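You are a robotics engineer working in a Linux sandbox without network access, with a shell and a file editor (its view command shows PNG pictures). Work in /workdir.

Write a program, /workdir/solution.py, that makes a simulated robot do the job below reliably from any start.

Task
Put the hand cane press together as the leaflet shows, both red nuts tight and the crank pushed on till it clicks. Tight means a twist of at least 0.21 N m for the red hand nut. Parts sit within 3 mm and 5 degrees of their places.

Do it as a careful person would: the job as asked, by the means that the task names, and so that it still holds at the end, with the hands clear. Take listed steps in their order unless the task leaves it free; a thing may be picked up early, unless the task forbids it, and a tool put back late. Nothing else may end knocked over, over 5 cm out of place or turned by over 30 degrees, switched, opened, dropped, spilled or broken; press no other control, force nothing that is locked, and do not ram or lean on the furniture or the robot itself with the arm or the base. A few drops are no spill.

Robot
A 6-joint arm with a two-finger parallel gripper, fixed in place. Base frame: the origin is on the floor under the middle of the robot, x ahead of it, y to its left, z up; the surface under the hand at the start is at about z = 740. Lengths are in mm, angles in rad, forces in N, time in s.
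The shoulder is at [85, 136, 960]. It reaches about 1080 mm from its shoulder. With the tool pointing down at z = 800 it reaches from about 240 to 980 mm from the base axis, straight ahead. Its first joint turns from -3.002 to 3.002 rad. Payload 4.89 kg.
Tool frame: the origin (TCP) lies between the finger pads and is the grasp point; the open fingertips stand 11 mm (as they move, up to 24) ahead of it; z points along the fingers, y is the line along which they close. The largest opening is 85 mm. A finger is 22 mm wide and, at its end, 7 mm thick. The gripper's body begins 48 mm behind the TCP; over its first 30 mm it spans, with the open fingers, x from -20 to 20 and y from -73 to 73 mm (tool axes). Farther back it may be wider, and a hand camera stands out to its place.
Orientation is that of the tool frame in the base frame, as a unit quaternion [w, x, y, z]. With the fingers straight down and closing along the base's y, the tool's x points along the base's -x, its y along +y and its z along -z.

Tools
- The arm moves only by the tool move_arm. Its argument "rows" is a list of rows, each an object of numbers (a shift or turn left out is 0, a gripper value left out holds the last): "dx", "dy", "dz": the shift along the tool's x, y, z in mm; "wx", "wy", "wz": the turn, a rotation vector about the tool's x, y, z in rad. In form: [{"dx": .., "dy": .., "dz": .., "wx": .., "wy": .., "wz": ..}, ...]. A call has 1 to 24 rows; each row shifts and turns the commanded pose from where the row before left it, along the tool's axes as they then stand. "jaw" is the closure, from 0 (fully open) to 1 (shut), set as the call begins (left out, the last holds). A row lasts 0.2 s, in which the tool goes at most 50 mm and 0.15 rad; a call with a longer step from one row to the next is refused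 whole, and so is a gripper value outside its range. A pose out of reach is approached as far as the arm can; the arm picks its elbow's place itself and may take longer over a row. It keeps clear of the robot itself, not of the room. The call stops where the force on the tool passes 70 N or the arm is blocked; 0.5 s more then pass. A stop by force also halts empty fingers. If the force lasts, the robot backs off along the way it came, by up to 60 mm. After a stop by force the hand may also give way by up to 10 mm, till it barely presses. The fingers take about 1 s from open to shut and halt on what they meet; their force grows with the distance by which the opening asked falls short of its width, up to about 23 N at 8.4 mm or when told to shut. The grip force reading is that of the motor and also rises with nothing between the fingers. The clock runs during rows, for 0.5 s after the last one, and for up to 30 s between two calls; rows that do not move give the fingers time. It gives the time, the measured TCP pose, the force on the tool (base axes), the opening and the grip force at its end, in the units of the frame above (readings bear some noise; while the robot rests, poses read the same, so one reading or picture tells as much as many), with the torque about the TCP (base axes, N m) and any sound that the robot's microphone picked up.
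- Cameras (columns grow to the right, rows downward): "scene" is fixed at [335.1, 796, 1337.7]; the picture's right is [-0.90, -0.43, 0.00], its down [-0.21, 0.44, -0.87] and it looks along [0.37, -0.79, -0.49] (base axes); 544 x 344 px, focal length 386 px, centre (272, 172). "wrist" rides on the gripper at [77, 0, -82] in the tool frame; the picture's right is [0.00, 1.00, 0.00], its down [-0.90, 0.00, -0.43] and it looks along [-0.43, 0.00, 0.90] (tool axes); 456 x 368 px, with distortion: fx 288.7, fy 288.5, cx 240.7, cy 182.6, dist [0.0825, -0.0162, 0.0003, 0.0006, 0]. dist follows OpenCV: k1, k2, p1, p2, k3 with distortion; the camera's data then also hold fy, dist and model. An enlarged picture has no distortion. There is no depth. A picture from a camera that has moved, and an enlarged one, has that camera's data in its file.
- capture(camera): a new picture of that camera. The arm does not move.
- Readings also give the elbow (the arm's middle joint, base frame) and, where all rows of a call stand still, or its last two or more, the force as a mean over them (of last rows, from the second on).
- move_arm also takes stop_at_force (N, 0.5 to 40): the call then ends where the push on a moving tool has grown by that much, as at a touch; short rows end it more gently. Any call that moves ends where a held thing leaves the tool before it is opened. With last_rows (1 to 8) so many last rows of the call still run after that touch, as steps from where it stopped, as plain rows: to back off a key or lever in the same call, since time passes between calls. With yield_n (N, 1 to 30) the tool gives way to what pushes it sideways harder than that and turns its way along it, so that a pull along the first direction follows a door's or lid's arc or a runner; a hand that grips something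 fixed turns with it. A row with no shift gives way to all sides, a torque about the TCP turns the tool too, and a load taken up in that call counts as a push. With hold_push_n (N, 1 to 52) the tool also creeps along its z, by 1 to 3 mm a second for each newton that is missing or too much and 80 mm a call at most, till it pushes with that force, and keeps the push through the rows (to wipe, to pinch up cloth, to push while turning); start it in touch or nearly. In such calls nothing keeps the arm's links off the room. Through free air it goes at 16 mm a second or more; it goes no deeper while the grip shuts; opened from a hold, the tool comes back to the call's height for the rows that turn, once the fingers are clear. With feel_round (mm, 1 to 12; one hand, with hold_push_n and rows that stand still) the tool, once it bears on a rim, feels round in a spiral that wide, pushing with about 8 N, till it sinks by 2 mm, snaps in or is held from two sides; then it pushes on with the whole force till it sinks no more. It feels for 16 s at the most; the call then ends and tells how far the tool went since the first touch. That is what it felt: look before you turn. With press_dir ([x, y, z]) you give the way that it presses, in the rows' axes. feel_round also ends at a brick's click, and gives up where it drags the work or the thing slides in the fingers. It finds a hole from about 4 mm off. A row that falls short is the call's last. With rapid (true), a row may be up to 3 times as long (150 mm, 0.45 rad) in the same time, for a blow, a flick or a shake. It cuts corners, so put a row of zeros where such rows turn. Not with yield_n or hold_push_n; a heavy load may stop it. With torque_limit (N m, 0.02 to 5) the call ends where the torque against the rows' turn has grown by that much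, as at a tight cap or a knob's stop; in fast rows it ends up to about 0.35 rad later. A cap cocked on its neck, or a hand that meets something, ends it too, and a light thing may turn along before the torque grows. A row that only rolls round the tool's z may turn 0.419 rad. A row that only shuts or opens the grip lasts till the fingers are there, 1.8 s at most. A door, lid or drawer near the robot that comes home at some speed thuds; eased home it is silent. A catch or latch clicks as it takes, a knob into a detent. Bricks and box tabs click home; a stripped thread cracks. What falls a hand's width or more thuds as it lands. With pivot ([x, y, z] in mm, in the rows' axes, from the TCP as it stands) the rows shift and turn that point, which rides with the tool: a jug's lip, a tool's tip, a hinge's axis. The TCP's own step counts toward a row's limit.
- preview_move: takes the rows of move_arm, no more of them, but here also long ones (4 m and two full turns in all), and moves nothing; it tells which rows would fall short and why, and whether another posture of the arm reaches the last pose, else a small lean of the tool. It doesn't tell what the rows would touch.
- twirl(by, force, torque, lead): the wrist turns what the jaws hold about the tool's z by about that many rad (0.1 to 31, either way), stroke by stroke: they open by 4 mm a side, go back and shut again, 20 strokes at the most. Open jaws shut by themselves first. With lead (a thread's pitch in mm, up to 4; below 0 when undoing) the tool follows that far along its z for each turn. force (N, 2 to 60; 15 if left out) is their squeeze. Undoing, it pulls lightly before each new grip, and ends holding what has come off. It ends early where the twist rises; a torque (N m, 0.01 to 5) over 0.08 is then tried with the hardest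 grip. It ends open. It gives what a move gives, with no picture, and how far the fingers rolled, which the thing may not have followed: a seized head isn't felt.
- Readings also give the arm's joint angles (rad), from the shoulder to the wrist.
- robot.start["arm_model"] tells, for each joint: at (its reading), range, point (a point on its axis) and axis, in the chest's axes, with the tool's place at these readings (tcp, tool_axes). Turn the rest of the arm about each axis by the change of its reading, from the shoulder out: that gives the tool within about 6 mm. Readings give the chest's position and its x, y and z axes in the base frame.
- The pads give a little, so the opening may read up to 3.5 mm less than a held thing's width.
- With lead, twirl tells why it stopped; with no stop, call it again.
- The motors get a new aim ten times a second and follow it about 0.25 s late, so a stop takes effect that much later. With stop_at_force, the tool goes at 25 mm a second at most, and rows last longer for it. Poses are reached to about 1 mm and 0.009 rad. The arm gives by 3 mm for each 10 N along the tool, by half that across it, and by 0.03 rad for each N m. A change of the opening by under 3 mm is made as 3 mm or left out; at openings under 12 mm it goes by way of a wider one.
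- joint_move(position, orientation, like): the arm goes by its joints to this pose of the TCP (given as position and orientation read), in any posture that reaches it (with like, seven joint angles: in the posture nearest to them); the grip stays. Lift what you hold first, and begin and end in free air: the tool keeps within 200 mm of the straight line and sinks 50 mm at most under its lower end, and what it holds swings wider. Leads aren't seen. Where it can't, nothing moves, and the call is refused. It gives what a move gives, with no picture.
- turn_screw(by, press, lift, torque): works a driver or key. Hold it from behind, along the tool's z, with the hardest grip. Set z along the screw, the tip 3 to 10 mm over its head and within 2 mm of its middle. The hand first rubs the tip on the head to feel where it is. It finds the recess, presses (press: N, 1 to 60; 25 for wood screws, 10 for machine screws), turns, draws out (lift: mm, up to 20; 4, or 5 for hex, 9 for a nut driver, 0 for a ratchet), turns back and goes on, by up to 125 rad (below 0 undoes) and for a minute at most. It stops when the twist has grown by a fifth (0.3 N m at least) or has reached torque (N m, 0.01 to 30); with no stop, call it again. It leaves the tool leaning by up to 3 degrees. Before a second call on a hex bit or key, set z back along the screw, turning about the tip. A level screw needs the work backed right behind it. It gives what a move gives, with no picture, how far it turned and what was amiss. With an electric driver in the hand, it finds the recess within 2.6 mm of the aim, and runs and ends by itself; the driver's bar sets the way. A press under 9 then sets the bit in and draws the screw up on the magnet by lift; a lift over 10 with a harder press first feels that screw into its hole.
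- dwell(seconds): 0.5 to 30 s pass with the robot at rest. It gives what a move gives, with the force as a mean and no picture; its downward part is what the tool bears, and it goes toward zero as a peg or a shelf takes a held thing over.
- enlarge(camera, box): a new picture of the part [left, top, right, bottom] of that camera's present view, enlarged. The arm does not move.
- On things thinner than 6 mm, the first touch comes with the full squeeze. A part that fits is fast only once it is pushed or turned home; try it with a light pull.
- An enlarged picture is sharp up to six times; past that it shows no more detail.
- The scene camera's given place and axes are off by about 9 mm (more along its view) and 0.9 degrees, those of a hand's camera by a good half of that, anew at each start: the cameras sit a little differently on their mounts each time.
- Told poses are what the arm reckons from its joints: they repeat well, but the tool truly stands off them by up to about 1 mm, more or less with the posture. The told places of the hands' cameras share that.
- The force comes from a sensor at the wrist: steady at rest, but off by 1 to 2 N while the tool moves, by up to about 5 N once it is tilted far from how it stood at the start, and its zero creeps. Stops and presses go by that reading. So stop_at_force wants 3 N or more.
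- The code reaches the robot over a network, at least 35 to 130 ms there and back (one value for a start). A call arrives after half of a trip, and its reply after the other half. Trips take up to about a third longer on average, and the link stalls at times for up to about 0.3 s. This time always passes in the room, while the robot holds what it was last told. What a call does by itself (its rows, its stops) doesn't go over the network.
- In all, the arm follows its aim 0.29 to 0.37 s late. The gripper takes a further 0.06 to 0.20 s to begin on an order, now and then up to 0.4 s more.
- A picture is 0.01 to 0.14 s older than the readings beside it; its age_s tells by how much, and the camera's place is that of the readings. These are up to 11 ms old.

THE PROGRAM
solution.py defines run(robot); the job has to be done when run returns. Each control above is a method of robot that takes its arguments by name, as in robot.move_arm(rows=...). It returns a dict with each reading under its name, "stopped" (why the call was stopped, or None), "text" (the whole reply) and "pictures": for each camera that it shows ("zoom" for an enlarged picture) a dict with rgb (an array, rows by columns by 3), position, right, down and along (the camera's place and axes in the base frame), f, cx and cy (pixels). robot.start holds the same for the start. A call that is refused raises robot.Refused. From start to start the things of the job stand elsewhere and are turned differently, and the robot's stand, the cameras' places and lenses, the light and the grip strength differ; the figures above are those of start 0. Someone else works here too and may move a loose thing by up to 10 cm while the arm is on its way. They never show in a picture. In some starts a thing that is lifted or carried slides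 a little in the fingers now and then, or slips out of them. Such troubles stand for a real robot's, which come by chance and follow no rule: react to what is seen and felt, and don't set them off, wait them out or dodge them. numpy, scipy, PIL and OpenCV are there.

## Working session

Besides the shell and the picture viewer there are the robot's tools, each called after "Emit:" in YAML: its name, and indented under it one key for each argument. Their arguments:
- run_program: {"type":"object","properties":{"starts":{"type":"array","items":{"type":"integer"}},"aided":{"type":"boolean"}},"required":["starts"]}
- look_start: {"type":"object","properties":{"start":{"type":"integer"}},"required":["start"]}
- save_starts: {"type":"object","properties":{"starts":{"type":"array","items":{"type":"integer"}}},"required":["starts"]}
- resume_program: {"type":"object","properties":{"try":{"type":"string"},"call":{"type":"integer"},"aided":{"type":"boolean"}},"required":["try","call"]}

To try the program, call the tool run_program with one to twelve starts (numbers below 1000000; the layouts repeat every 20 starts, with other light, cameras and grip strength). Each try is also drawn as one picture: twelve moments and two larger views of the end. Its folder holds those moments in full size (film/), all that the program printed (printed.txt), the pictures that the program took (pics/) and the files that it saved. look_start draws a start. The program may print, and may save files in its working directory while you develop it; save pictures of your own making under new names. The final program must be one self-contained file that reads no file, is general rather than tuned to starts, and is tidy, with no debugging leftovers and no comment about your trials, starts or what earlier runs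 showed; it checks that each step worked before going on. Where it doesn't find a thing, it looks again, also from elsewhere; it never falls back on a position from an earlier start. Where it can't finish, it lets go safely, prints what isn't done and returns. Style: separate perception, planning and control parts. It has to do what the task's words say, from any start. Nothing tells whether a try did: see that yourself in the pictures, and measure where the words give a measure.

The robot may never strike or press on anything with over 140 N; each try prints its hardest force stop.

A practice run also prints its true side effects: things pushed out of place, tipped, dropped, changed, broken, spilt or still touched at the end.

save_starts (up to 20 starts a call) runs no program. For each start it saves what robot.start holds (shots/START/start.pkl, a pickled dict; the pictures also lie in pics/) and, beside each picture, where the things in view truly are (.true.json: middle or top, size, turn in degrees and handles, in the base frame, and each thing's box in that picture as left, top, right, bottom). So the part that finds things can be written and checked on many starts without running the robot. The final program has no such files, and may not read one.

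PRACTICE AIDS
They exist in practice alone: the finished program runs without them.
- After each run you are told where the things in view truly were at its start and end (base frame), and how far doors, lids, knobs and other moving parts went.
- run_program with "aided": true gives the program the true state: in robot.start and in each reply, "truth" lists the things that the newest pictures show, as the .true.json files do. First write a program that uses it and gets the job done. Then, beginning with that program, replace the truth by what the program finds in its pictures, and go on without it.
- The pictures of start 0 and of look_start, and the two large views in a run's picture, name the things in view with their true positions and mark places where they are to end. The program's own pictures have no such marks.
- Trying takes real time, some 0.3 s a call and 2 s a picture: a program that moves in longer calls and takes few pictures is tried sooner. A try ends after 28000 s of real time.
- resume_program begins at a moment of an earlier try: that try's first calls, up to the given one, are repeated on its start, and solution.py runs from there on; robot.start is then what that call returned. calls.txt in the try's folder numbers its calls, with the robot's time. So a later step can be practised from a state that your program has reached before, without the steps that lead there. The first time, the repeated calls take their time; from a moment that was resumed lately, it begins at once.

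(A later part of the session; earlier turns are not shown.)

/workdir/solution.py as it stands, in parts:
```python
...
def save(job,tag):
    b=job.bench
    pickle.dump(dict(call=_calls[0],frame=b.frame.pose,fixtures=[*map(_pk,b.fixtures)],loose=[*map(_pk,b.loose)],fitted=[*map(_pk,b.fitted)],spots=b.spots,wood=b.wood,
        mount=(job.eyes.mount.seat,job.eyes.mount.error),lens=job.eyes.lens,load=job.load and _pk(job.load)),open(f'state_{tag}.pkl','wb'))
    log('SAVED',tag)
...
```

```bash
cd /workdir; python3 dev/final.py; python3 -m py_compile solution.py && echo ok; rm -rf dev/src_041; cp -r src dev/src_041; cp solution.py dev/solution_041.py; md5sum solution.py; grep -n -i -E '#.*(start [0-9]|trial|tried|run [0-9]|earlier|debug|todo)' solution.py; grep -n -E '^(import|from)|print\(' solution.py
```

```text
2059 lines; longest 120
ok
47c1f29e5c26b3b96f5fbfa7d31742a2  solution.py
1738:CRANK_PUSHES = (20, 35, 50)     # N; tried in turn if the crank doesn't click at a touch
11:import itertools
12:import re
13:from contextlib import suppress
14:from dataclasses import dataclass, field, replace
15:from functools import cached_property, lru_cache
17:import cv2
18:import numpy as np
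19:from scipy.ndimage import maximum_filter
20:from scipy.spatial.transform import Rotation
1765:                print(f"Trying the {step.kind.name} again, because {trouble}.")
2052:        print(f"Stopped because {trouble}. Not fitted: {', '.join(step.kind.name for step in STEPS[done:])}.")
2054:        print("The press is together, but " + "; ".join(fitter.doubts) + "." if fitter.doubts else
```

Emit:
run_program:
  starts: [252,253,254,255,256,258,259,260,262,265,269,271]

```text
start 252: the program ran to its end; ended at 1340 s after 539 calls; force stops 0; side effects: none; picture: runs/041_start252/film.png
truly, at the start (base frame, mm): juice pan middle [765.0, 265.0, 753.0], turned 23.0 degrees; juice sieve middle [748.0, 484.0, 758.0], turned 110.0 degrees; long-shaft roller middle [538.0, 257.0, 780.0], turned 165.0 degrees; short-shaft roller middle [622.0, 248.0, 780.0], turned 165.0 degrees; bronze bearing middle [626.0, -98.0, 765.0], turned 168.0 degrees; nylon bearing middle [561.0, -123.0, 760.0], turned -163.0 degrees; bronze bearing middle [683.0, -151.0, 765.0], turned -67.0 degrees; nylon bearing middle [542.0, -206.0, 760.0], turned 2.0 degrees; top bridge middle [636.0, -275.0, 752.0], turned 96.0 degrees; feed guard middle [834.0, -292.0, 789.0], turned -97.0 degrees; red hand nut middle [513.0, -5.0, 750.0], turned 160.0 degrees; red hand nut middle [487.0, -181.0, 750.0], turned -138.0 degrees; hand crank middle [802.0, -158.0, 752.0], turned -130.0 degrees; roller cradle middle [579.0, 252.0, 760.0], turned -105.0 degrees
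truly, at the end (base frame, mm): juice pan middle [690.0, 44.0, 763.0], turned 90.0 degrees; juice sieve middle [690.0, 45.0, 772.0], turned 90.0 degrees; long-shaft roller middle [690.0, 40.0, 817.0], turned 0.0 degrees; short-shaft roller middle [691.0, 51.0, 867.0], turned 180.0 degrees; bronze bearing middle [690.0, -17.0, 843.0], turned 90.0 degrees; nylon bearing middle [690.0, 107.0, 888.0], turned -90.0 degrees; nylon bearing middle [690.0, -17.0, 888.0], turned -90.0 degrees; top bridge middle [690.0, 44.0, 920.0], turned 90.0 degrees; feed guard middle [651.0, 44.0, 843.0], turned -90.0 degrees; red hand nut middle [716.0, 107.0, 926.0], turned -178.0 degrees; red hand nut middle [664.0, -17.0, 926.0], turned 175.0 degrees; hand crank middle [690.0, -74.0, 789.0], turned 180.0 degrees; guard stand middle [834.0, -292.0, 753.0], turned -97.0 degrees; cane press leaflet middle [991.0, 26.0, 873.0], turned -89.0 degrees
The press is together: both nuts are tight and the crank has clicked on.

start 253: the program ran to its end; ended at 1350 s after 538 calls; force stops 0; side effects: none; picture: runs/041_start253/film.png
truly, at the start (base frame, mm): juice pan middle [762.0, 287.0, 753.0], turned -172.0 degrees; juice sieve middle [859.0, 533.0, 758.0], turned -83.0 degrees; long-shaft roller middle [522.0, 393.0, 780.0], turned -175.0 degrees; short-shaft roller middle [604.0, 413.0, 780.0], turned -175.0 degrees; bronze bearing middle [595.0, 0.0, 765.0], turned 66.0 degrees; nylon bearing middle [653.0, -194.0, 760.0], turned -35.0 degrees; bronze bearing middle [589.0, 117.0, 765.0], turned 113.0 degrees; nylon bearing middle [611.0, -88.0, 760.0], turned 10.0 degrees; top bridge middle [545.0, -217.0, 752.0], turned 81.0 degrees; feed guard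 middle [810.0, -242.0, 789.0], turned -66.0 degrees; red hand nut middle [810.0, 137.0, 750.0], turned 118.0 degrees; red hand nut middle [527.0, -57.0, 750.0], turned 34.0 degrees; hand crank middle [715.0, -79.0, 752.0], turned -162.0 degrees; roller cradle middle [562.0, 402.0, 760.0], turned -85.0 degrees
truly, at the end (base frame, mm): juice pan middle [689.0, 96.0, 763.0], turned -90.0 degrees; juice sieve middle [691.0, 95.0, 772.0], turned -90.0 degrees; long-shaft roller middle [690.0, 89.0, 817.0], turned 0.0 degrees; short-shaft roller middle [691.0, 102.0, 867.0], turned -180.0 degrees; bronze bearing middle [690.0, 158.0, 843.0], turned 90.0 degrees; nylon bearing middle [690.0, 33.0, 888.0], turned -90.0 degrees; bronze bearing middle [690.0, 33.0, 843.0], turned 90.0 degrees; nylon bearing middle [690.0, 158.0, 888.0], turned 90.0 degrees; top bridge middle [689.0, 95.0, 920.0], turned 90.0 degrees; feed guard middle [650.0, 94.0, 843.0], turned -90.0 degrees; red hand nut middle [664.0, 33.0, 926.0], turned 128.0 degrees; red hand nut middle [716.0, 157.0, 926.0], turned 79.0 degrees; hand crank middle [690.0, -25.0, 789.0], turned 180.0 degrees; guard stand middle [810.0, -242.0, 753.0], turned -66.0 degrees; cane press leaflet middle [967.0, 64.0, 873.0], turned -86.0 degrees
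The press is together: both nuts are tight and the crank has clicked on.

start 254: the program ran to its end; ended at 1407 s after 563 calls; force stops 0; side effects: none; picture: runs/041_start254/film.png
truly, at the start (base frame, mm): juice pan middle [916.0, 334.0, 753.0], turned -80.0 degrees; juice sieve middle [1008.0, 486.0, 758.0], turned -100.0 degrees; long-shaft roller middle [688.0, 416.0, 780.0], turned 172.0 degrees; short-shaft roller middle [773.0, 417.0, 780.0], turned 172.0 degrees; bronze bearing middle [964.0, 195.0, 765.0], turned 162.0 degrees; nylon bearing middle [645.0, -243.0, 760.0], turned 61.0 degrees; bronze bearing middle [640.0, -176.0, 765.0], turned -98.0 degrees; nylon bearing middle [796.0, -41.0, 760.0], turned 155.0 degrees; top bridge middle [751.0, -191.0, 752.0], turned -94.0 degrees; feed guard middle [968.0, -212.0, 789.0], turned -81.0 degrees; red hand nut middle [736.0, -56.0, 750.0], turned -5.0 degrees; red hand nut middle [679.0, 90.0, 750.0], turned 118.0 degrees; hand crank middle [906.0, -75.0, 752.0], turned -104.0 degrees
truly, at the end (base frame, mm): juice pan middle [840.0, 146.0, 763.0], turned 90.0 degrees; juice sieve middle [842.0, 145.0, 772.0], turned -90.0 degrees; long-shaft roller middle [840.0, 138.0, 817.0], turned 0.0 degrees; short-shaft roller middle [841.0, 152.0, 868.0], turned 180.0 degrees; bronze bearing middle [840.0, 83.0, 843.0], turned -90.0 degrees; nylon bearing middle [840.0, 208.0, 888.0], turned 90.0 degrees; nylon bearing middle [840.0, 83.0, 888.0], turned 90.0 degrees; top bridge middle [840.0, 146.0, 920.0], turned -91.0 degrees; feed guard middle [800.0, 146.0, 843.0], turned -90.0 degrees; red hand nut middle [814.0, 83.0, 926.0], turned 1.0 degrees; red hand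 nut middle [866.0, 207.0, 926.0], turned 135.0 degrees; hand crank middle [840.0, 25.0, 789.0], turned 180.0 degrees; cane press leaflet middle [1121.0, 71.0, 873.0], turned -87.0 degrees; guard stand middle [968.0, -212.0, 753.0], turned -81.0 degrees
Trying the top bridge again, because the fingers didn't shut on the top bridge.
The press is together: both nuts are tight and the crank has clicked on.

start 255: the program ran to its end; ended at 1382 s after 563 calls; force stops 0; side effects: none; picture: runs/041_start255/film.png
truly, at the start (base frame, mm): juice pan middle [983.0, 463.0, 753.0], turned -154.0 degrees; juice sieve middle [988.0, 114.0, 758.0], turned -176.0 degrees; long-shaft roller middle [683.0, 297.0, 780.0], turned 178.0 degrees; short-shaft roller middle [768.0, 306.0, 780.0], turned 178.0 degrees; bronze bearing middle [653.0, -6.0, 765.0], turned -66.0 degrees; nylon bearing middle [832.0, -127.0, 760.0], turned -120.0 degrees; bronze bearing middle [715.0, -93.0, 765.0], turned -104.0 degrees; nylon bearing middle [734.0, 73.0, 760.0], turned -171.0 degrees; top bridge middle [733.0, -265.0, 752.0], turned 25.0 degrees; feed guard middle [941.0, -232.0, 789.0], turned -74.0 degrees; red hand nut middle [679.0, 112.0, 750.0], turned -139.0 degrees; red hand nut middle [820.0, -36.0, 750.0], turned 142.0 degrees; hand crank middle [959.0, -106.0, 752.0], turned -148.0 degrees; roller cradle middle [725.0, 301.0, 760.0], turned -92.0 degrees
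truly, at the end (base frame, mm): juice pan middle [841.0, 96.0, 763.0], turned 90.0 degrees; juice sieve middle [840.0, 96.0, 772.0], turned -90.0 degrees; long-shaft roller middle [840.0, 89.0, 817.0], turned 0.0 degrees; short-shaft roller middle [840.0, 102.0, 867.0], turned -180.0 degrees; nylon bearing middle [840.0, 33.0, 888.0], turned -90.0 degrees; bronze bearing middle [840.0, 32.0, 843.0], turned -90.0 degrees; nylon bearing middle [840.0, 157.0, 888.0], turned -90.0 degrees; top bridge middle [839.0, 95.0, 920.0], turned 90.0 degrees; feed guard middle [800.0, 95.0, 843.0], turned -90.0 degrees; red hand nut middle [866.0, 157.0, 926.0], turned -115.0 degrees; red hand nut middle [814.0, 33.0, 926.0], turned 158.0 degrees; hand crank middle [839.0, -25.0, 789.0], turned 180.0 degrees; guard stand middle [941.0, -232.0, 753.0], turned -74.0 degrees; cane press leaflet middle [1152.0, 39.0, 873.0], turned -89.0 degrees
The press is together: both nuts are tight and the crank has clicked on.

start 256: the program ran to its end; ended at 1338 s after 536 calls; force stops 0; side effects: none; picture: runs/041_start256/film.png
truly, at the start (base frame, mm): juice pan middle [799.0, 214.0, 753.0], turned -86.0 degrees; juice sieve middle [827.0, 390.0, 758.0], turned -7.0 degrees; long-shaft roller middle [574.0, 257.0, 780.0], turned -170.0 degrees; short-shaft roller middle [655.0, 284.0, 780.0], turned -170.0 degrees; bronze bearing middle [853.0, -25.0, 765.0], turned 136.0 degrees; nylon bearing middle [530.0, -365.0, 760.0], turned -8.0 degrees; bronze bearing middle [555.0, -94.0, 765.0], turned 51.0 degrees; nylon bearing middle [638.0, -148.0, 760.0], turned 101.0 degrees; top bridge middle [633.0, -291.0, 752.0], turned 116.0 degrees; feed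 guard middle [795.0, -321.0, 789.0], turned -56.0 degrees; red hand nut middle [856.0, 41.0, 750.0], turned 168.0 degrees; red hand nut middle [820.0, -114.0, 750.0], turned -127.0 degrees; hand crank middle [830.0, -199.0, 752.0], turned -149.0 degrees
truly, at the end (base frame, mm): juice pan middle [740.0, -6.0, 763.0], turned -90.0 degrees; juice sieve middle [740.0, -6.0, 772.0], turned -90.0 degrees; long-shaft roller middle [740.0, -10.0, 817.0], turned 0.0 degrees; short-shaft roller middle [739.0, 1.0, 868.0], turned -180.0 degrees; bronze bearing middle [740.0, -67.0, 843.0], turned 90.0 degrees; nylon bearing middle [740.0, -67.0, 888.0], turned -91.0 degrees; nylon bearing middle [740.0, 57.0, 888.0], turned 90.0 degrees; top bridge middle [741.0, -5.0, 920.0], turned 90.0 degrees; feed guard middle [701.0, -5.0, 843.0], turned -90.0 degrees; red hand nut middle [714.0, -67.0, 926.0], turned 175.0 degrees; red hand nut middle [766.0, 57.0, 926.0], turned -110.0 degrees; hand crank middle [740.0, -124.0, 789.0], turned 180.0 degrees; guard stand middle [795.0, -321.0, 753.0], turned -56.0 degrees; cane press leaflet middle [1004.0, -53.0, 873.0], turned -86.0 degrees
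The press is together: both nuts are tight and the crank has clicked on.

start 258: the program ran to its end; ended at 1377 s after 536 calls; force stops 0; side effects: none; picture: runs/041_start258/film.png
truly, at the start (base frame, mm): juice pan middle [563.0, -388.0, 753.0], turned 62.0 degrees; juice sieve middle [642.0, -581.0, 758.0], turned -165.0 degrees; long-shaft roller middle [847.0, -375.0, 780.0], turned 9.0 degrees; short-shaft roller middle [766.0, -401.0, 780.0], turned 9.0 degrees; bronze bearing middle [842.0, -112.0, 765.0], turned 49.0 degrees; nylon bearing middle [688.0, 107.0, 760.0], turned -63.0 degrees; bronze bearing middle [584.0, -160.0, 765.0], turned -146.0 degrees; nylon bearing middle [873.0, 112.0, 760.0], turned -35.0 degrees; top bridge middle [784.0, 7.0, 752.0], turned -100.0 degrees; feed guard middle [609.0, 105.0, 789.0], turned 112.0 degrees; red hand nut middle [915.0, -178.0, 750.0], turned -132.0 degrees; red hand nut middle [602.0, -258.0, 750.0], turned -76.0 degrees; hand crank middle [662.0, -45.0, 752.0], turned 62.0 degrees; cane press leaflet middle [436.0, -62.0, 873.0], turned 90.0 degrees
truly, at the end (base frame, mm): juice pan middle [710.0, -195.0, 763.0], turned -90.0 degrees; juice sieve middle [710.0, -195.0, 772.0], turned -90.0 degrees; long-shaft roller middle [710.0, -189.0, 817.0], turned 180.0 degrees; short-shaft roller middle [710.0, -201.0, 867.0], turned 0.0 degrees; nylon bearing middle [710.0, -133.0, 888.0], turned -90.0 degrees; bronze bearing middle [710.0, -133.0, 843.0], turned 90.0 degrees; nylon bearing middle [710.0, -257.0, 888.0], turned -90.0 degrees; top bridge middle [710.0, -195.0, 920.0], turned -90.0 degrees; feed guard middle [750.0, -194.0, 843.0], turned 91.0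 degrees; red hand nut middle [684.0, -257.0, 926.0], turned -110.0 degrees; red hand nut middle [736.0, -133.0, 926.0], turned -111.0 degrees; hand crank middle [710.0, -75.0, 789.0], turned 0.0 degrees; guard stand middle [609.0, 105.0, 753.0], turned 112.0 degrees; cane press leaflet middle [436.0, -62.0, 873.0], turned 90.0 degrees
The press is together: both nuts are tight and the crank has clicked on.

start 259: the program ran to its end; ended at 1348 s after 542 calls; force stops 0; side effects: none; picture: runs/041_start259/film.png
truly, at the start (base frame, mm): juice pan middle [843.0, 289.0, 753.0], turned 5.0 degrees; juice sieve middle [825.0, 468.0, 758.0], turned -71.0 degrees; long-shaft roller middle [574.0, 332.0, 780.0], turned 169.0 degrees; short-shaft roller middle [659.0, 328.0, 780.0], turned 169.0 degrees; bronze bearing middle [560.0, 59.0, 765.0], turned -156.0 degrees; nylon bearing middle [535.0, -58.0, 760.0], turned -20.0 degrees; bronze bearing middle [764.0, -272.0, 765.0], turned -25.0 degrees; nylon bearing middle [938.0, -183.0, 760.0], turned -37.0 degrees; top bridge middle [651.0, -156.0, 752.0], turned 93.0 degrees; feed guard middle [838.0, -205.0, 789.0], turned -88.0 degrees; red hand nut middle [621.0, 103.0, 750.0], turned 145.0 degrees; red hand nut middle [708.0, 203.0, 750.0], turned -88.0 degrees; hand crank middle [835.0, -71.0, 752.0], turned -106.0 degrees
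truly, at the end (base frame, mm): juice pan middle [740.0, 96.0, 763.0], turned 90.0 degrees; juice sieve middle [740.0, 95.0, 772.0], turned -90.0 degrees; long-shaft roller middle [740.0, 89.0, 817.0], turned 0.0 degrees; short-shaft roller middle [741.0, 102.0, 867.0], turned 180.0 degrees; nylon bearing middle [740.0, 33.0, 888.0], turned -90.0 degrees; bronze bearing middle [740.0, 33.0, 843.0], turned -90.0 degrees; nylon bearing middle [740.0, 157.0, 888.0], turned -90.0 degrees; top bridge middle [740.0, 95.0, 920.0], turned 89.0 degrees; feed guard middle [700.0, 94.0, 843.0], turned -90.0 degrees; red hand nut middle [766.0, 157.0, 926.0], turned 162.0 degrees; red hand nut middle [714.0, 33.0, 926.0], turned -101.0 degrees; hand crank middle [741.0, -25.0, 789.0], turned -180.0 degrees; guard stand middle [838.0, -205.0, 753.0], turned -88.0 degrees; cane press leaflet middle [1052.0, 134.0, 873.0], turned -84.0 degrees
The press is together: both nuts are tight and the crank has clicked on.

start 260: the program ran to its end; ended at 1345 s after 530 calls; force stops 0; side effects: none; picture: runs/041_start260/film.png
truly, at the start (base frame, mm): juice pan middle [879.0, 195.0, 753.0], turned -59.0 degrees; juice sieve middle [908.0, 368.0, 758.0], turned -42.0 degrees; long-shaft roller middle [641.0, 319.0, 780.0], turned 172.0 degrees; short-shaft roller middle [726.0, 319.0, 780.0], turned 172.0 degrees; bronze bearing middle [809.0, -339.0, 765.0], turned 25.0 degrees; nylon bearing middle [644.0, -9.0, 760.0], turned 1.0 degrees; bronze bearing middle [612.0, -110.0, 765.0], turned -92.0 degrees; nylon bearing middle [653.0, -394.0, 760.0], turned 71.0 degrees; top bridge middle [658.0, -303.0, 752.0], turned 180.0 degrees; feed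 guard middle [1018.0, -278.0, 789.0], turned -126.0 degrees; red hand nut middle [627.0, 176.0, 750.0], turned -70.0 degrees; red hand nut middle [676.0, -205.0, 750.0], turned -8.0 degrees; hand crank middle [844.0, -194.0, 752.0], turned -145.0 degrees
truly, at the end (base frame, mm): juice pan middle [791.0, -6.0, 763.0], turned -90.0 degrees; juice sieve middle [791.0, -6.0, 772.0], turned -90.0 degrees; long-shaft roller middle [790.0, -10.0, 817.0], turned 0.0 degrees; short-shaft roller middle [791.0, 3.0, 868.0], turned 180.0 degrees; bronze bearing middle [790.0, -67.0, 843.0], turned 90.0 degrees; nylon bearing middle [790.0, -67.0, 888.0], turned -90.0 degrees; nylon bearing middle [790.0, 58.0, 888.0], turned 90.0 degrees; top bridge middle [790.0, -5.0, 920.0], turned -90.0 degrees; feed guard middle [750.0, -5.0, 843.0], turned -90.0 degrees; red hand nut middle [764.0, -67.0, 926.0], turned -143.0 degrees; red hand nut middle [816.0, 57.0, 926.0], turned 37.0 degrees; hand crank middle [791.0, -123.0, 789.0], turned -180.0 degrees; guard stand middle [1015.0, -275.0, 753.0], turned -126.0 degrees; cane press leaflet middle [1089.0, 50.0, 873.0], turned -92.0 degrees
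The press is together: both nuts are tight and the crank has clicked on.

start 262: the program ran to its end; ended at 1394 s after 539 calls; force stops 0; side effects: none; picture: runs/041_start262/film.png
truly, at the start (base frame, mm): juice pan middle [952.0, 171.0, 753.0], turned 68.0 degrees; juice sieve middle [880.0, 399.0, 758.0], turned -152.0 degrees; long-shaft roller middle [666.0, 274.0, 780.0], turned -172.0 degrees; short-shaft roller middle [747.0, 298.0, 780.0], turned -172.0 degrees; bronze bearing middle [675.0, -5.0, 765.0], turned 78.0 degrees; nylon bearing middle [695.0, -122.0, 760.0], turned 92.0 degrees; bronze bearing middle [663.0, -370.0, 765.0], turned -47.0 degrees; nylon bearing middle [639.0, -197.0, 760.0], turned 138.0 degrees; top bridge middle [793.0, -365.0, 752.0], turned 76.0 degrees; feed guard middle [969.0, -363.0, 789.0], turned -62.0 degrees; red hand nut middle [721.0, -180.0, 750.0], turned -51.0 degrees; red hand nut middle [819.0, 156.0, 750.0], turned -68.0 degrees; hand crank middle [966.0, -200.0, 752.0], turned -154.0 degrees
truly, at the end (base frame, mm): juice pan middle [841.0, -4.0, 763.0], turned -90.0 degrees; juice sieve middle [840.0, -5.0, 772.0], turned -90.0 degrees; long-shaft roller middle [840.0, -11.0, 817.0], turned 0.0 degrees; short-shaft roller middle [840.0, 2.0, 867.0], turned 180.0 degrees; nylon bearing middle [840.0, 57.0, 888.0], turned 90.0 degrees; bronze bearing middle [840.0, -67.0, 843.0], turned -90.0 degrees; nylon bearing middle [840.0, -68.0, 888.0], turned 90.0 degrees; top bridge middle [841.0, -5.0, 920.0], turned 90.0 degrees; feed guard middle [800.0, -5.0, 843.0], turned -90.0 degrees; red hand nut middle [814.0, -67.0, 926.0], turned -99.0 degrees; red hand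 nut middle [866.0, 57.0, 926.0], turned -107.0 degrees; hand crank middle [840.0, -125.0, 789.0], turned 180.0 degrees; guard stand middle [969.0, -363.0, 753.0], turned -62.0 degrees; cane press leaflet middle [1162.0, 10.0, 873.0], turned -94.0 degrees
The press is together: both nuts are tight and the crank has clicked on.

start 265: the program ran to its end; ended at 1425 s after 541 calls; force stops 0; side effects: none; picture: runs/041_start265/film.png
truly, at the start (base frame, mm): juice pan middle [820.0, 276.0, 753.0], turned 84.0 degrees; juice sieve middle [935.0, 439.0, 758.0], turned 145.0 degrees; long-shaft roller middle [599.0, 284.0, 780.0], turned 174.0 degrees; short-shaft roller middle [684.0, 289.0, 780.0], turned 174.0 degrees; bronze bearing middle [846.0, 138.0, 765.0], turned 143.0 degrees; nylon bearing middle [648.0, -184.0, 760.0], turned -8.0 degrees; bronze bearing middle [604.0, -363.0, 765.0], turned -84.0 degrees; nylon bearing middle [638.0, 62.0, 760.0], turned 124.0 degrees; top bridge middle [763.0, -322.0, 752.0], turned 85.0 degrees; feed guard middle [911.0, -371.0, 789.0], turned -117.0 degrees; red hand nut middle [920.0, -20.0, 750.0], turned -147.0 degrees; red hand nut middle [930.0, -102.0, 750.0], turned -79.0 degrees; hand crank middle [894.0, -185.0, 752.0], turned -156.0 degrees
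truly, at the end (base frame, mm): juice pan middle [790.0, -6.0, 763.0], turned 90.0 degrees; juice sieve middle [790.0, -6.0, 772.0], turned -90.0 degrees; long-shaft roller middle [790.0, -12.0, 817.0], turned 0.0 degrees; short-shaft roller middle [790.0, 3.0, 867.0], turned -180.0 degrees; bronze bearing middle [790.0, -67.0, 843.0], turned 90.0 degrees; nylon bearing middle [790.0, 58.0, 888.0], turned -90.0 degrees; nylon bearing middle [790.0, -67.0, 888.0], turned 90.0 degrees; top bridge middle [790.0, -6.0, 920.0], turned 90.0 degrees; feed guard middle [750.0, -5.0, 843.0], turned -90.0 degrees; red hand nut middle [816.0, 57.0, 926.0], turned 166.0 degrees; red hand nut middle [764.0, -67.0, 926.0], turned -69.0 degrees; hand crank middle [790.0, -125.0, 789.0], turned 180.0 degrees; guard stand middle [911.0, -371.0, 753.0], turned -117.0 degrees; cane press leaflet middle [1109.0, -72.0, 873.0], turned -86.0 degrees
The press is together: both nuts are tight and the crank has clicked on.

start 269: the program ran to its end; ended at 1311 s after 528 calls; force stops 0; side effects: none; picture: runs/041_start269/film.png
truly, at the start (base frame, mm): juice pan middle [780.0, 332.0, 753.0], turned 129.0 degrees; juice sieve middle [803.0, 496.0, 758.0], turned -35.0 degrees; long-shaft roller middle [524.0, 305.0, 780.0], turned -173.0 degrees; short-shaft roller middle [606.0, 328.0, 780.0], turned -173.0 degrees; bronze bearing middle [506.0, -194.0, 765.0], turned -137.0 degrees; nylon bearing middle [694.0, -61.0, 760.0], turned 104.0 degrees; bronze bearing middle [534.0, -1.0, 765.0], turned -169.0 degrees; nylon bearing middle [742.0, -209.0, 760.0], turned 180.0 degrees; top bridge middle [620.0, -189.0, 752.0], turned -75.0 degrees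; feed guard middle [831.0, -171.0, 789.0], turned -62.0 degrees; red hand nut middle [688.0, 12.0, 750.0], turned -23.0 degrees; red hand nut middle [840.0, 123.0, 750.0], turned 83.0 degrees; hand crank middle [795.0, -32.0, 752.0], turned -150.0 degrees; roller cradle middle [565.0, 316.0, 760.0], turned -83.0 degrees
truly, at the end (base frame, mm): juice pan middle [690.0, 144.0, 763.0], turned 90.0 degrees; juice sieve middle [690.0, 144.0, 772.0], turned -90.0 degrees; long-shaft roller middle [690.0, 140.0, 817.0], turned 0.0 degrees; short-shaft roller middle [690.0, 151.0, 867.0], turned -180.0 degrees; nylon bearing middle [690.0, 207.0, 888.0], turned 90.0 degrees; bronze bearing middle [690.0, 83.0, 843.0], turned -90.0 degrees; nylon bearing middle [690.0, 83.0, 888.0], turned -90.0 degrees; top bridge middle [690.0, 145.0, 920.0], turned -90.0 degrees; feed guard middle [650.0, 145.0, 843.0], turned -90.0 degrees; red hand nut middle [664.0, 83.0, 926.0], turned -7.0 degrees; red hand nut middle [716.0, 207.0, 926.0], turned 101.0 degrees; hand crank middle [690.0, 26.0, 789.0], turned 180.0 degrees; guard stand middle [831.0, -171.0, 753.0], turned -62.0 degrees; cane press leaflet middle [986.0, 88.0, 873.0], turned -90.0 degrees
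The press is together: both nuts are tight and the crank has clicked on.

start 271: the program ran to its end; ended at 1430 s after 566 calls; force stops 0; side effects: none; picture: runs/041_start271/film.png
truly, at the start (base frame, mm): juice pan middle [646.0, 288.0, 753.0], turned 93.0 degrees; juice sieve middle [806.0, 215.0, 758.0], turned -62.0 degrees; long-shaft roller middle [867.0, 436.0, 780.0], turned 45.0 degrees; short-shaft roller middle [816.0, 368.0, 780.0], turned 45.0 degrees; bronze bearing middle [305.0, 740.0, 765.0], turned 44.0 degrees; nylon bearing middle [319.0, 826.0, 760.0], turned -74.0 degrees; bronze bearing middle [494.0, 589.0, 765.0], turned 89.0 degrees; nylon bearing middle [599.0, 710.0, 760.0], turned -47.0 degrees; top bridge middle [420.0, 806.0, 752.0], turned 35.0 degrees; feed guard middle [258.0, 672.0, 789.0], turned 154.0 degrees; red hand nut middle [649.0, 647.0, 750.0], turned -68.0 degrees; red hand nut middle [923.0, 477.0, 750.0], turned 107.0 degrees; hand crank middle [384.0, 607.0, 752.0], turned 62.0 degrees; cane press leaflet middle [296.0, 317.0, 873.0], turned 136.0 degrees
truly, at the end (base frame, mm): juice pan middle [570.0, 506.0, 763.0], turned -45.0 degrees; juice sieve middle [570.0, 505.0, 772.0], turned -45.0 degrees; long-shaft roller middle [566.0, 509.0, 817.0], turned -135.0 degrees; short-shaft roller middle [574.0, 500.0, 867.0], turned 45.0 degrees; nylon bearing middle [613.0, 462.0, 888.0], turned -45.0 degrees; bronze bearing middle [525.0, 550.0, 843.0], turned 135.0 degrees; nylon bearing middle [525.0, 550.0, 888.0], turned -45.0 degrees; top bridge middle [570.0, 505.0, 920.0], turned -45.0 degrees; feed guard middle [599.0, 533.0, 843.0], turned 135.0 degrees; red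 hand nut middle [595.0, 443.0, 926.0], turned -94.0 degrees; red hand nut middle [544.0, 568.0, 926.0], turned 128.0 degrees; hand crank middle [485.0, 589.0, 789.0], turned 45.0 degrees; guard stand middle [258.0, 672.0, 753.0], turned 154.0 degrees; cane press leaflet middle [296.0, 317.0, 873.0], turned 136.0 degrees
Trying the juice pan again, because the juice pan isn't where it was.
The press is together: both nuts are tight and the crank has clicked on.
```

```bash
cd /workdir; md5sum solution.py dev/solution_041.py runs/041_start271/solution.py; python3 - <<'E'
import glob, numpy as np
from PIL import Image, ImageDraw
runs=sorted(glob.glob('/workdir/runs/041_*')); W,H=380,306
M=Image.new('RGB',(W*4,H*3))
for k,r in enumerate(runs):
    f=sorted(glob.glob(r+'/pics/*_zoom.png'),key=lambda f:int(f.split('/')[-1].split('_')[0]))[-1]
    im=Image.open(f).convert('RGB').rotate(180).resize((W,H)); ImageDraw.Draw(im).text((4,4),r[-3:],fill=(255,255,0)); M.paste(im,(k%4*W,k//4*H))
M.save('/workdir/v/end041.png')
E
grep -h -i -E 'force|again' runs/041_*/printed.txt | sort | uniq -c
```

```text
47c1f29e5c26b3b96f5fbfa7d31742a2  solution.py
47c1f29e5c26b3b96f5fbfa7d31742a2  dev/solution_041.py
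47c1f29e5c26b3b96f5fbfa7d31742a2  runs/041_start271/solution.py
      1 Trying the juice pan again, because the juice pan isn't where it was.
      1 Trying the top bridge again, because the fingers didn't shut on the top bridge.
```

View /workdir/v/end041.png

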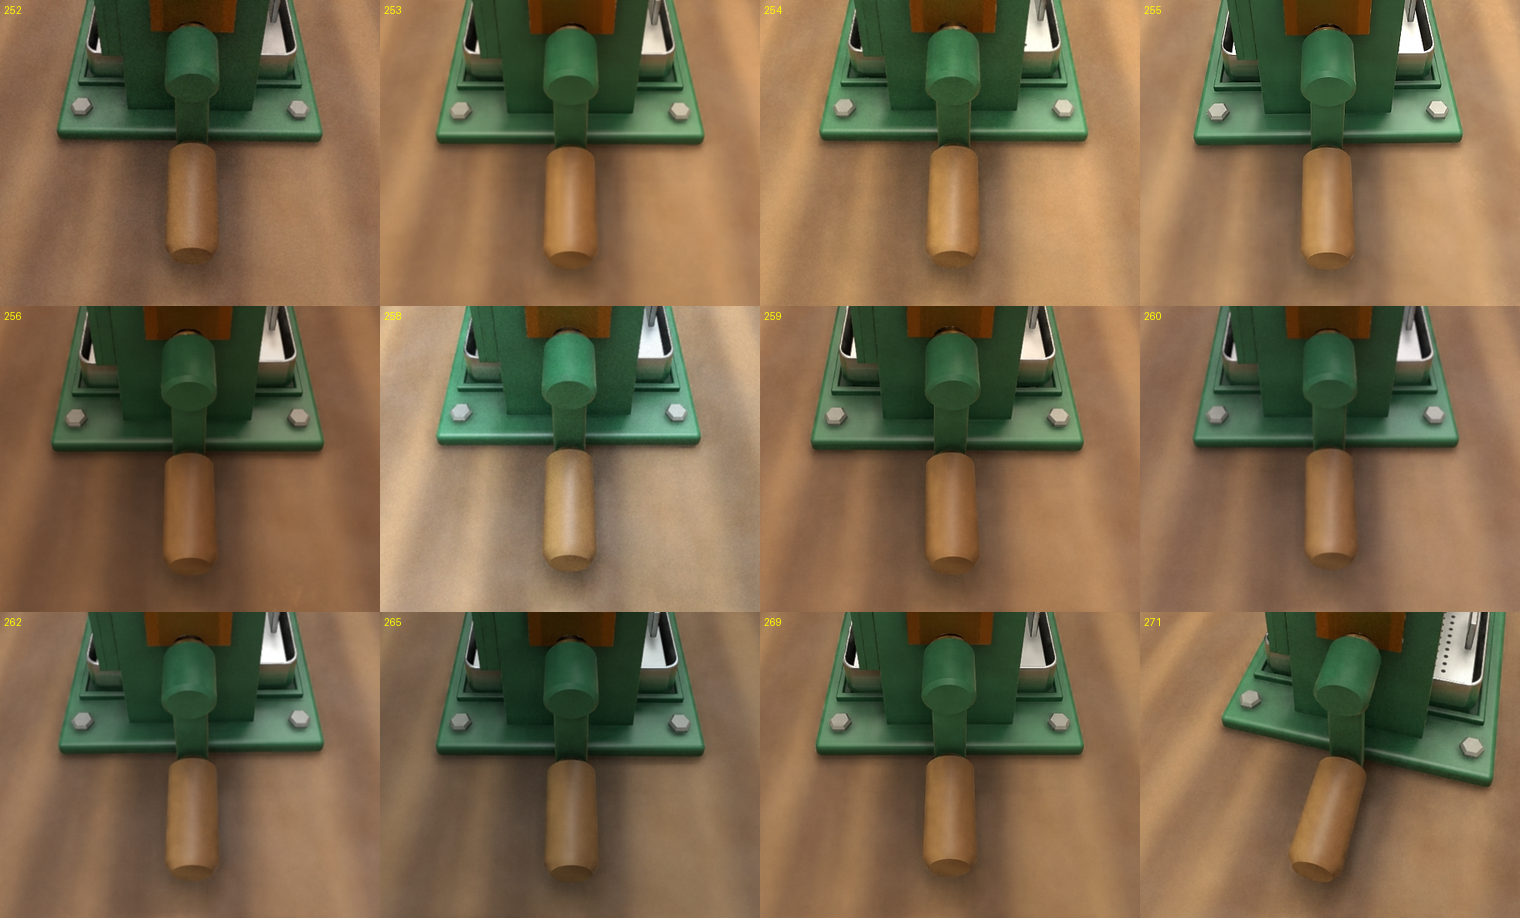

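View /workdir/runs/041_start271/film.png

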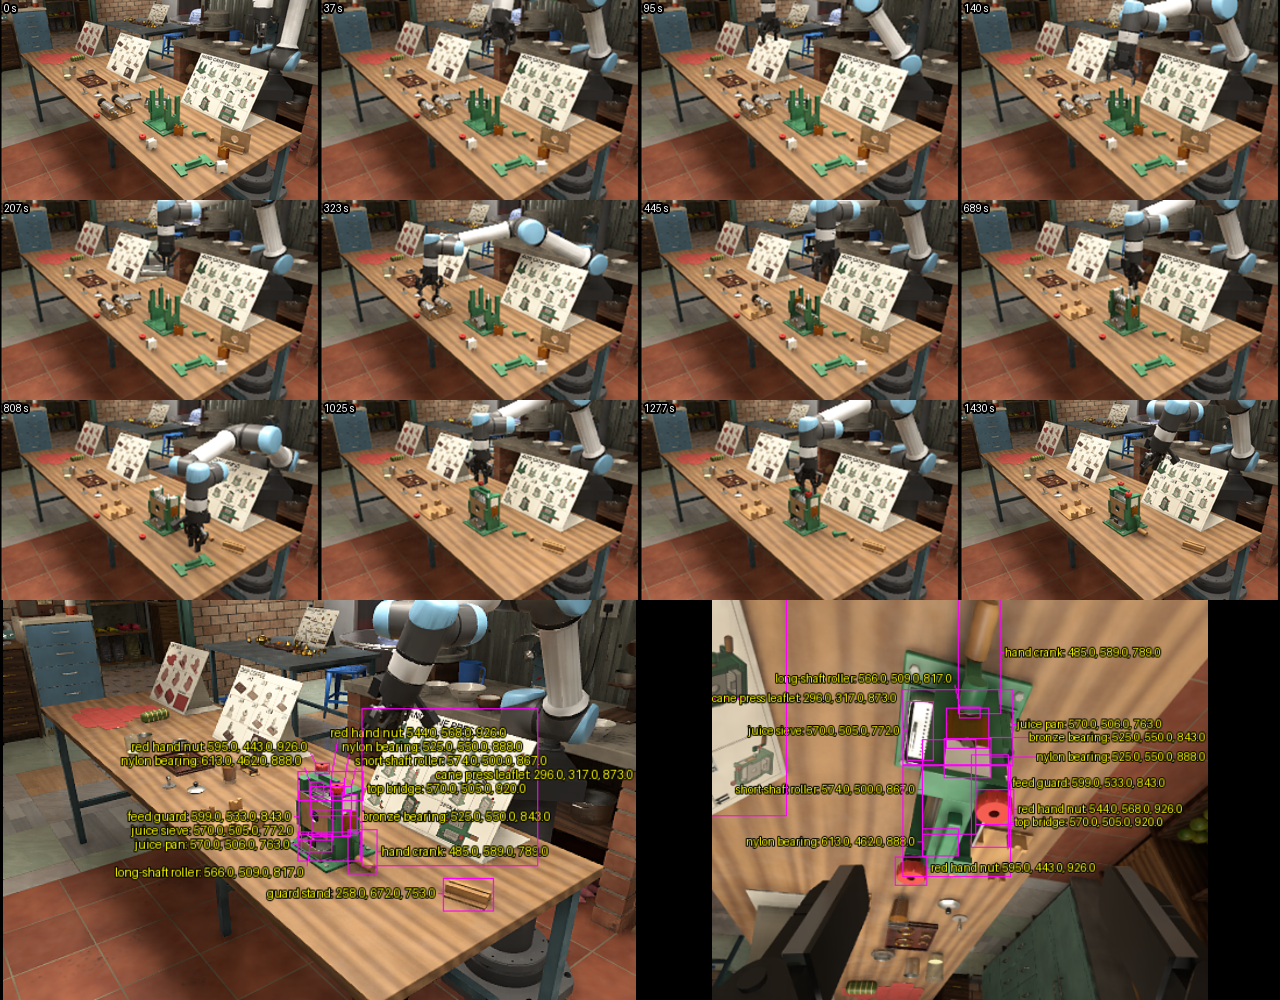

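```bash
cd /workdir && md5sum solution.py dev/solution_041.py && python3 -c "import ast;ast.parse(open('solution.py').read());print('parses')" && wc -l solution.py && grep -nE "open\(|pickle|np\.load|imread|imwrite|truth" solution.py | head
```

```text
47c1f29e5c26b3b96f5fbfa7d31742a2  solution.py
47c1f29e5c26b3b96f5fbfa7d31742a2  dev/solution_041.py
parses
2059 solution.py
1081:            first, last = (self.in_the_open(tool, opening, load) for tool in (start, end))
1084:    def in_the_open(self, tool, opening, load):
```

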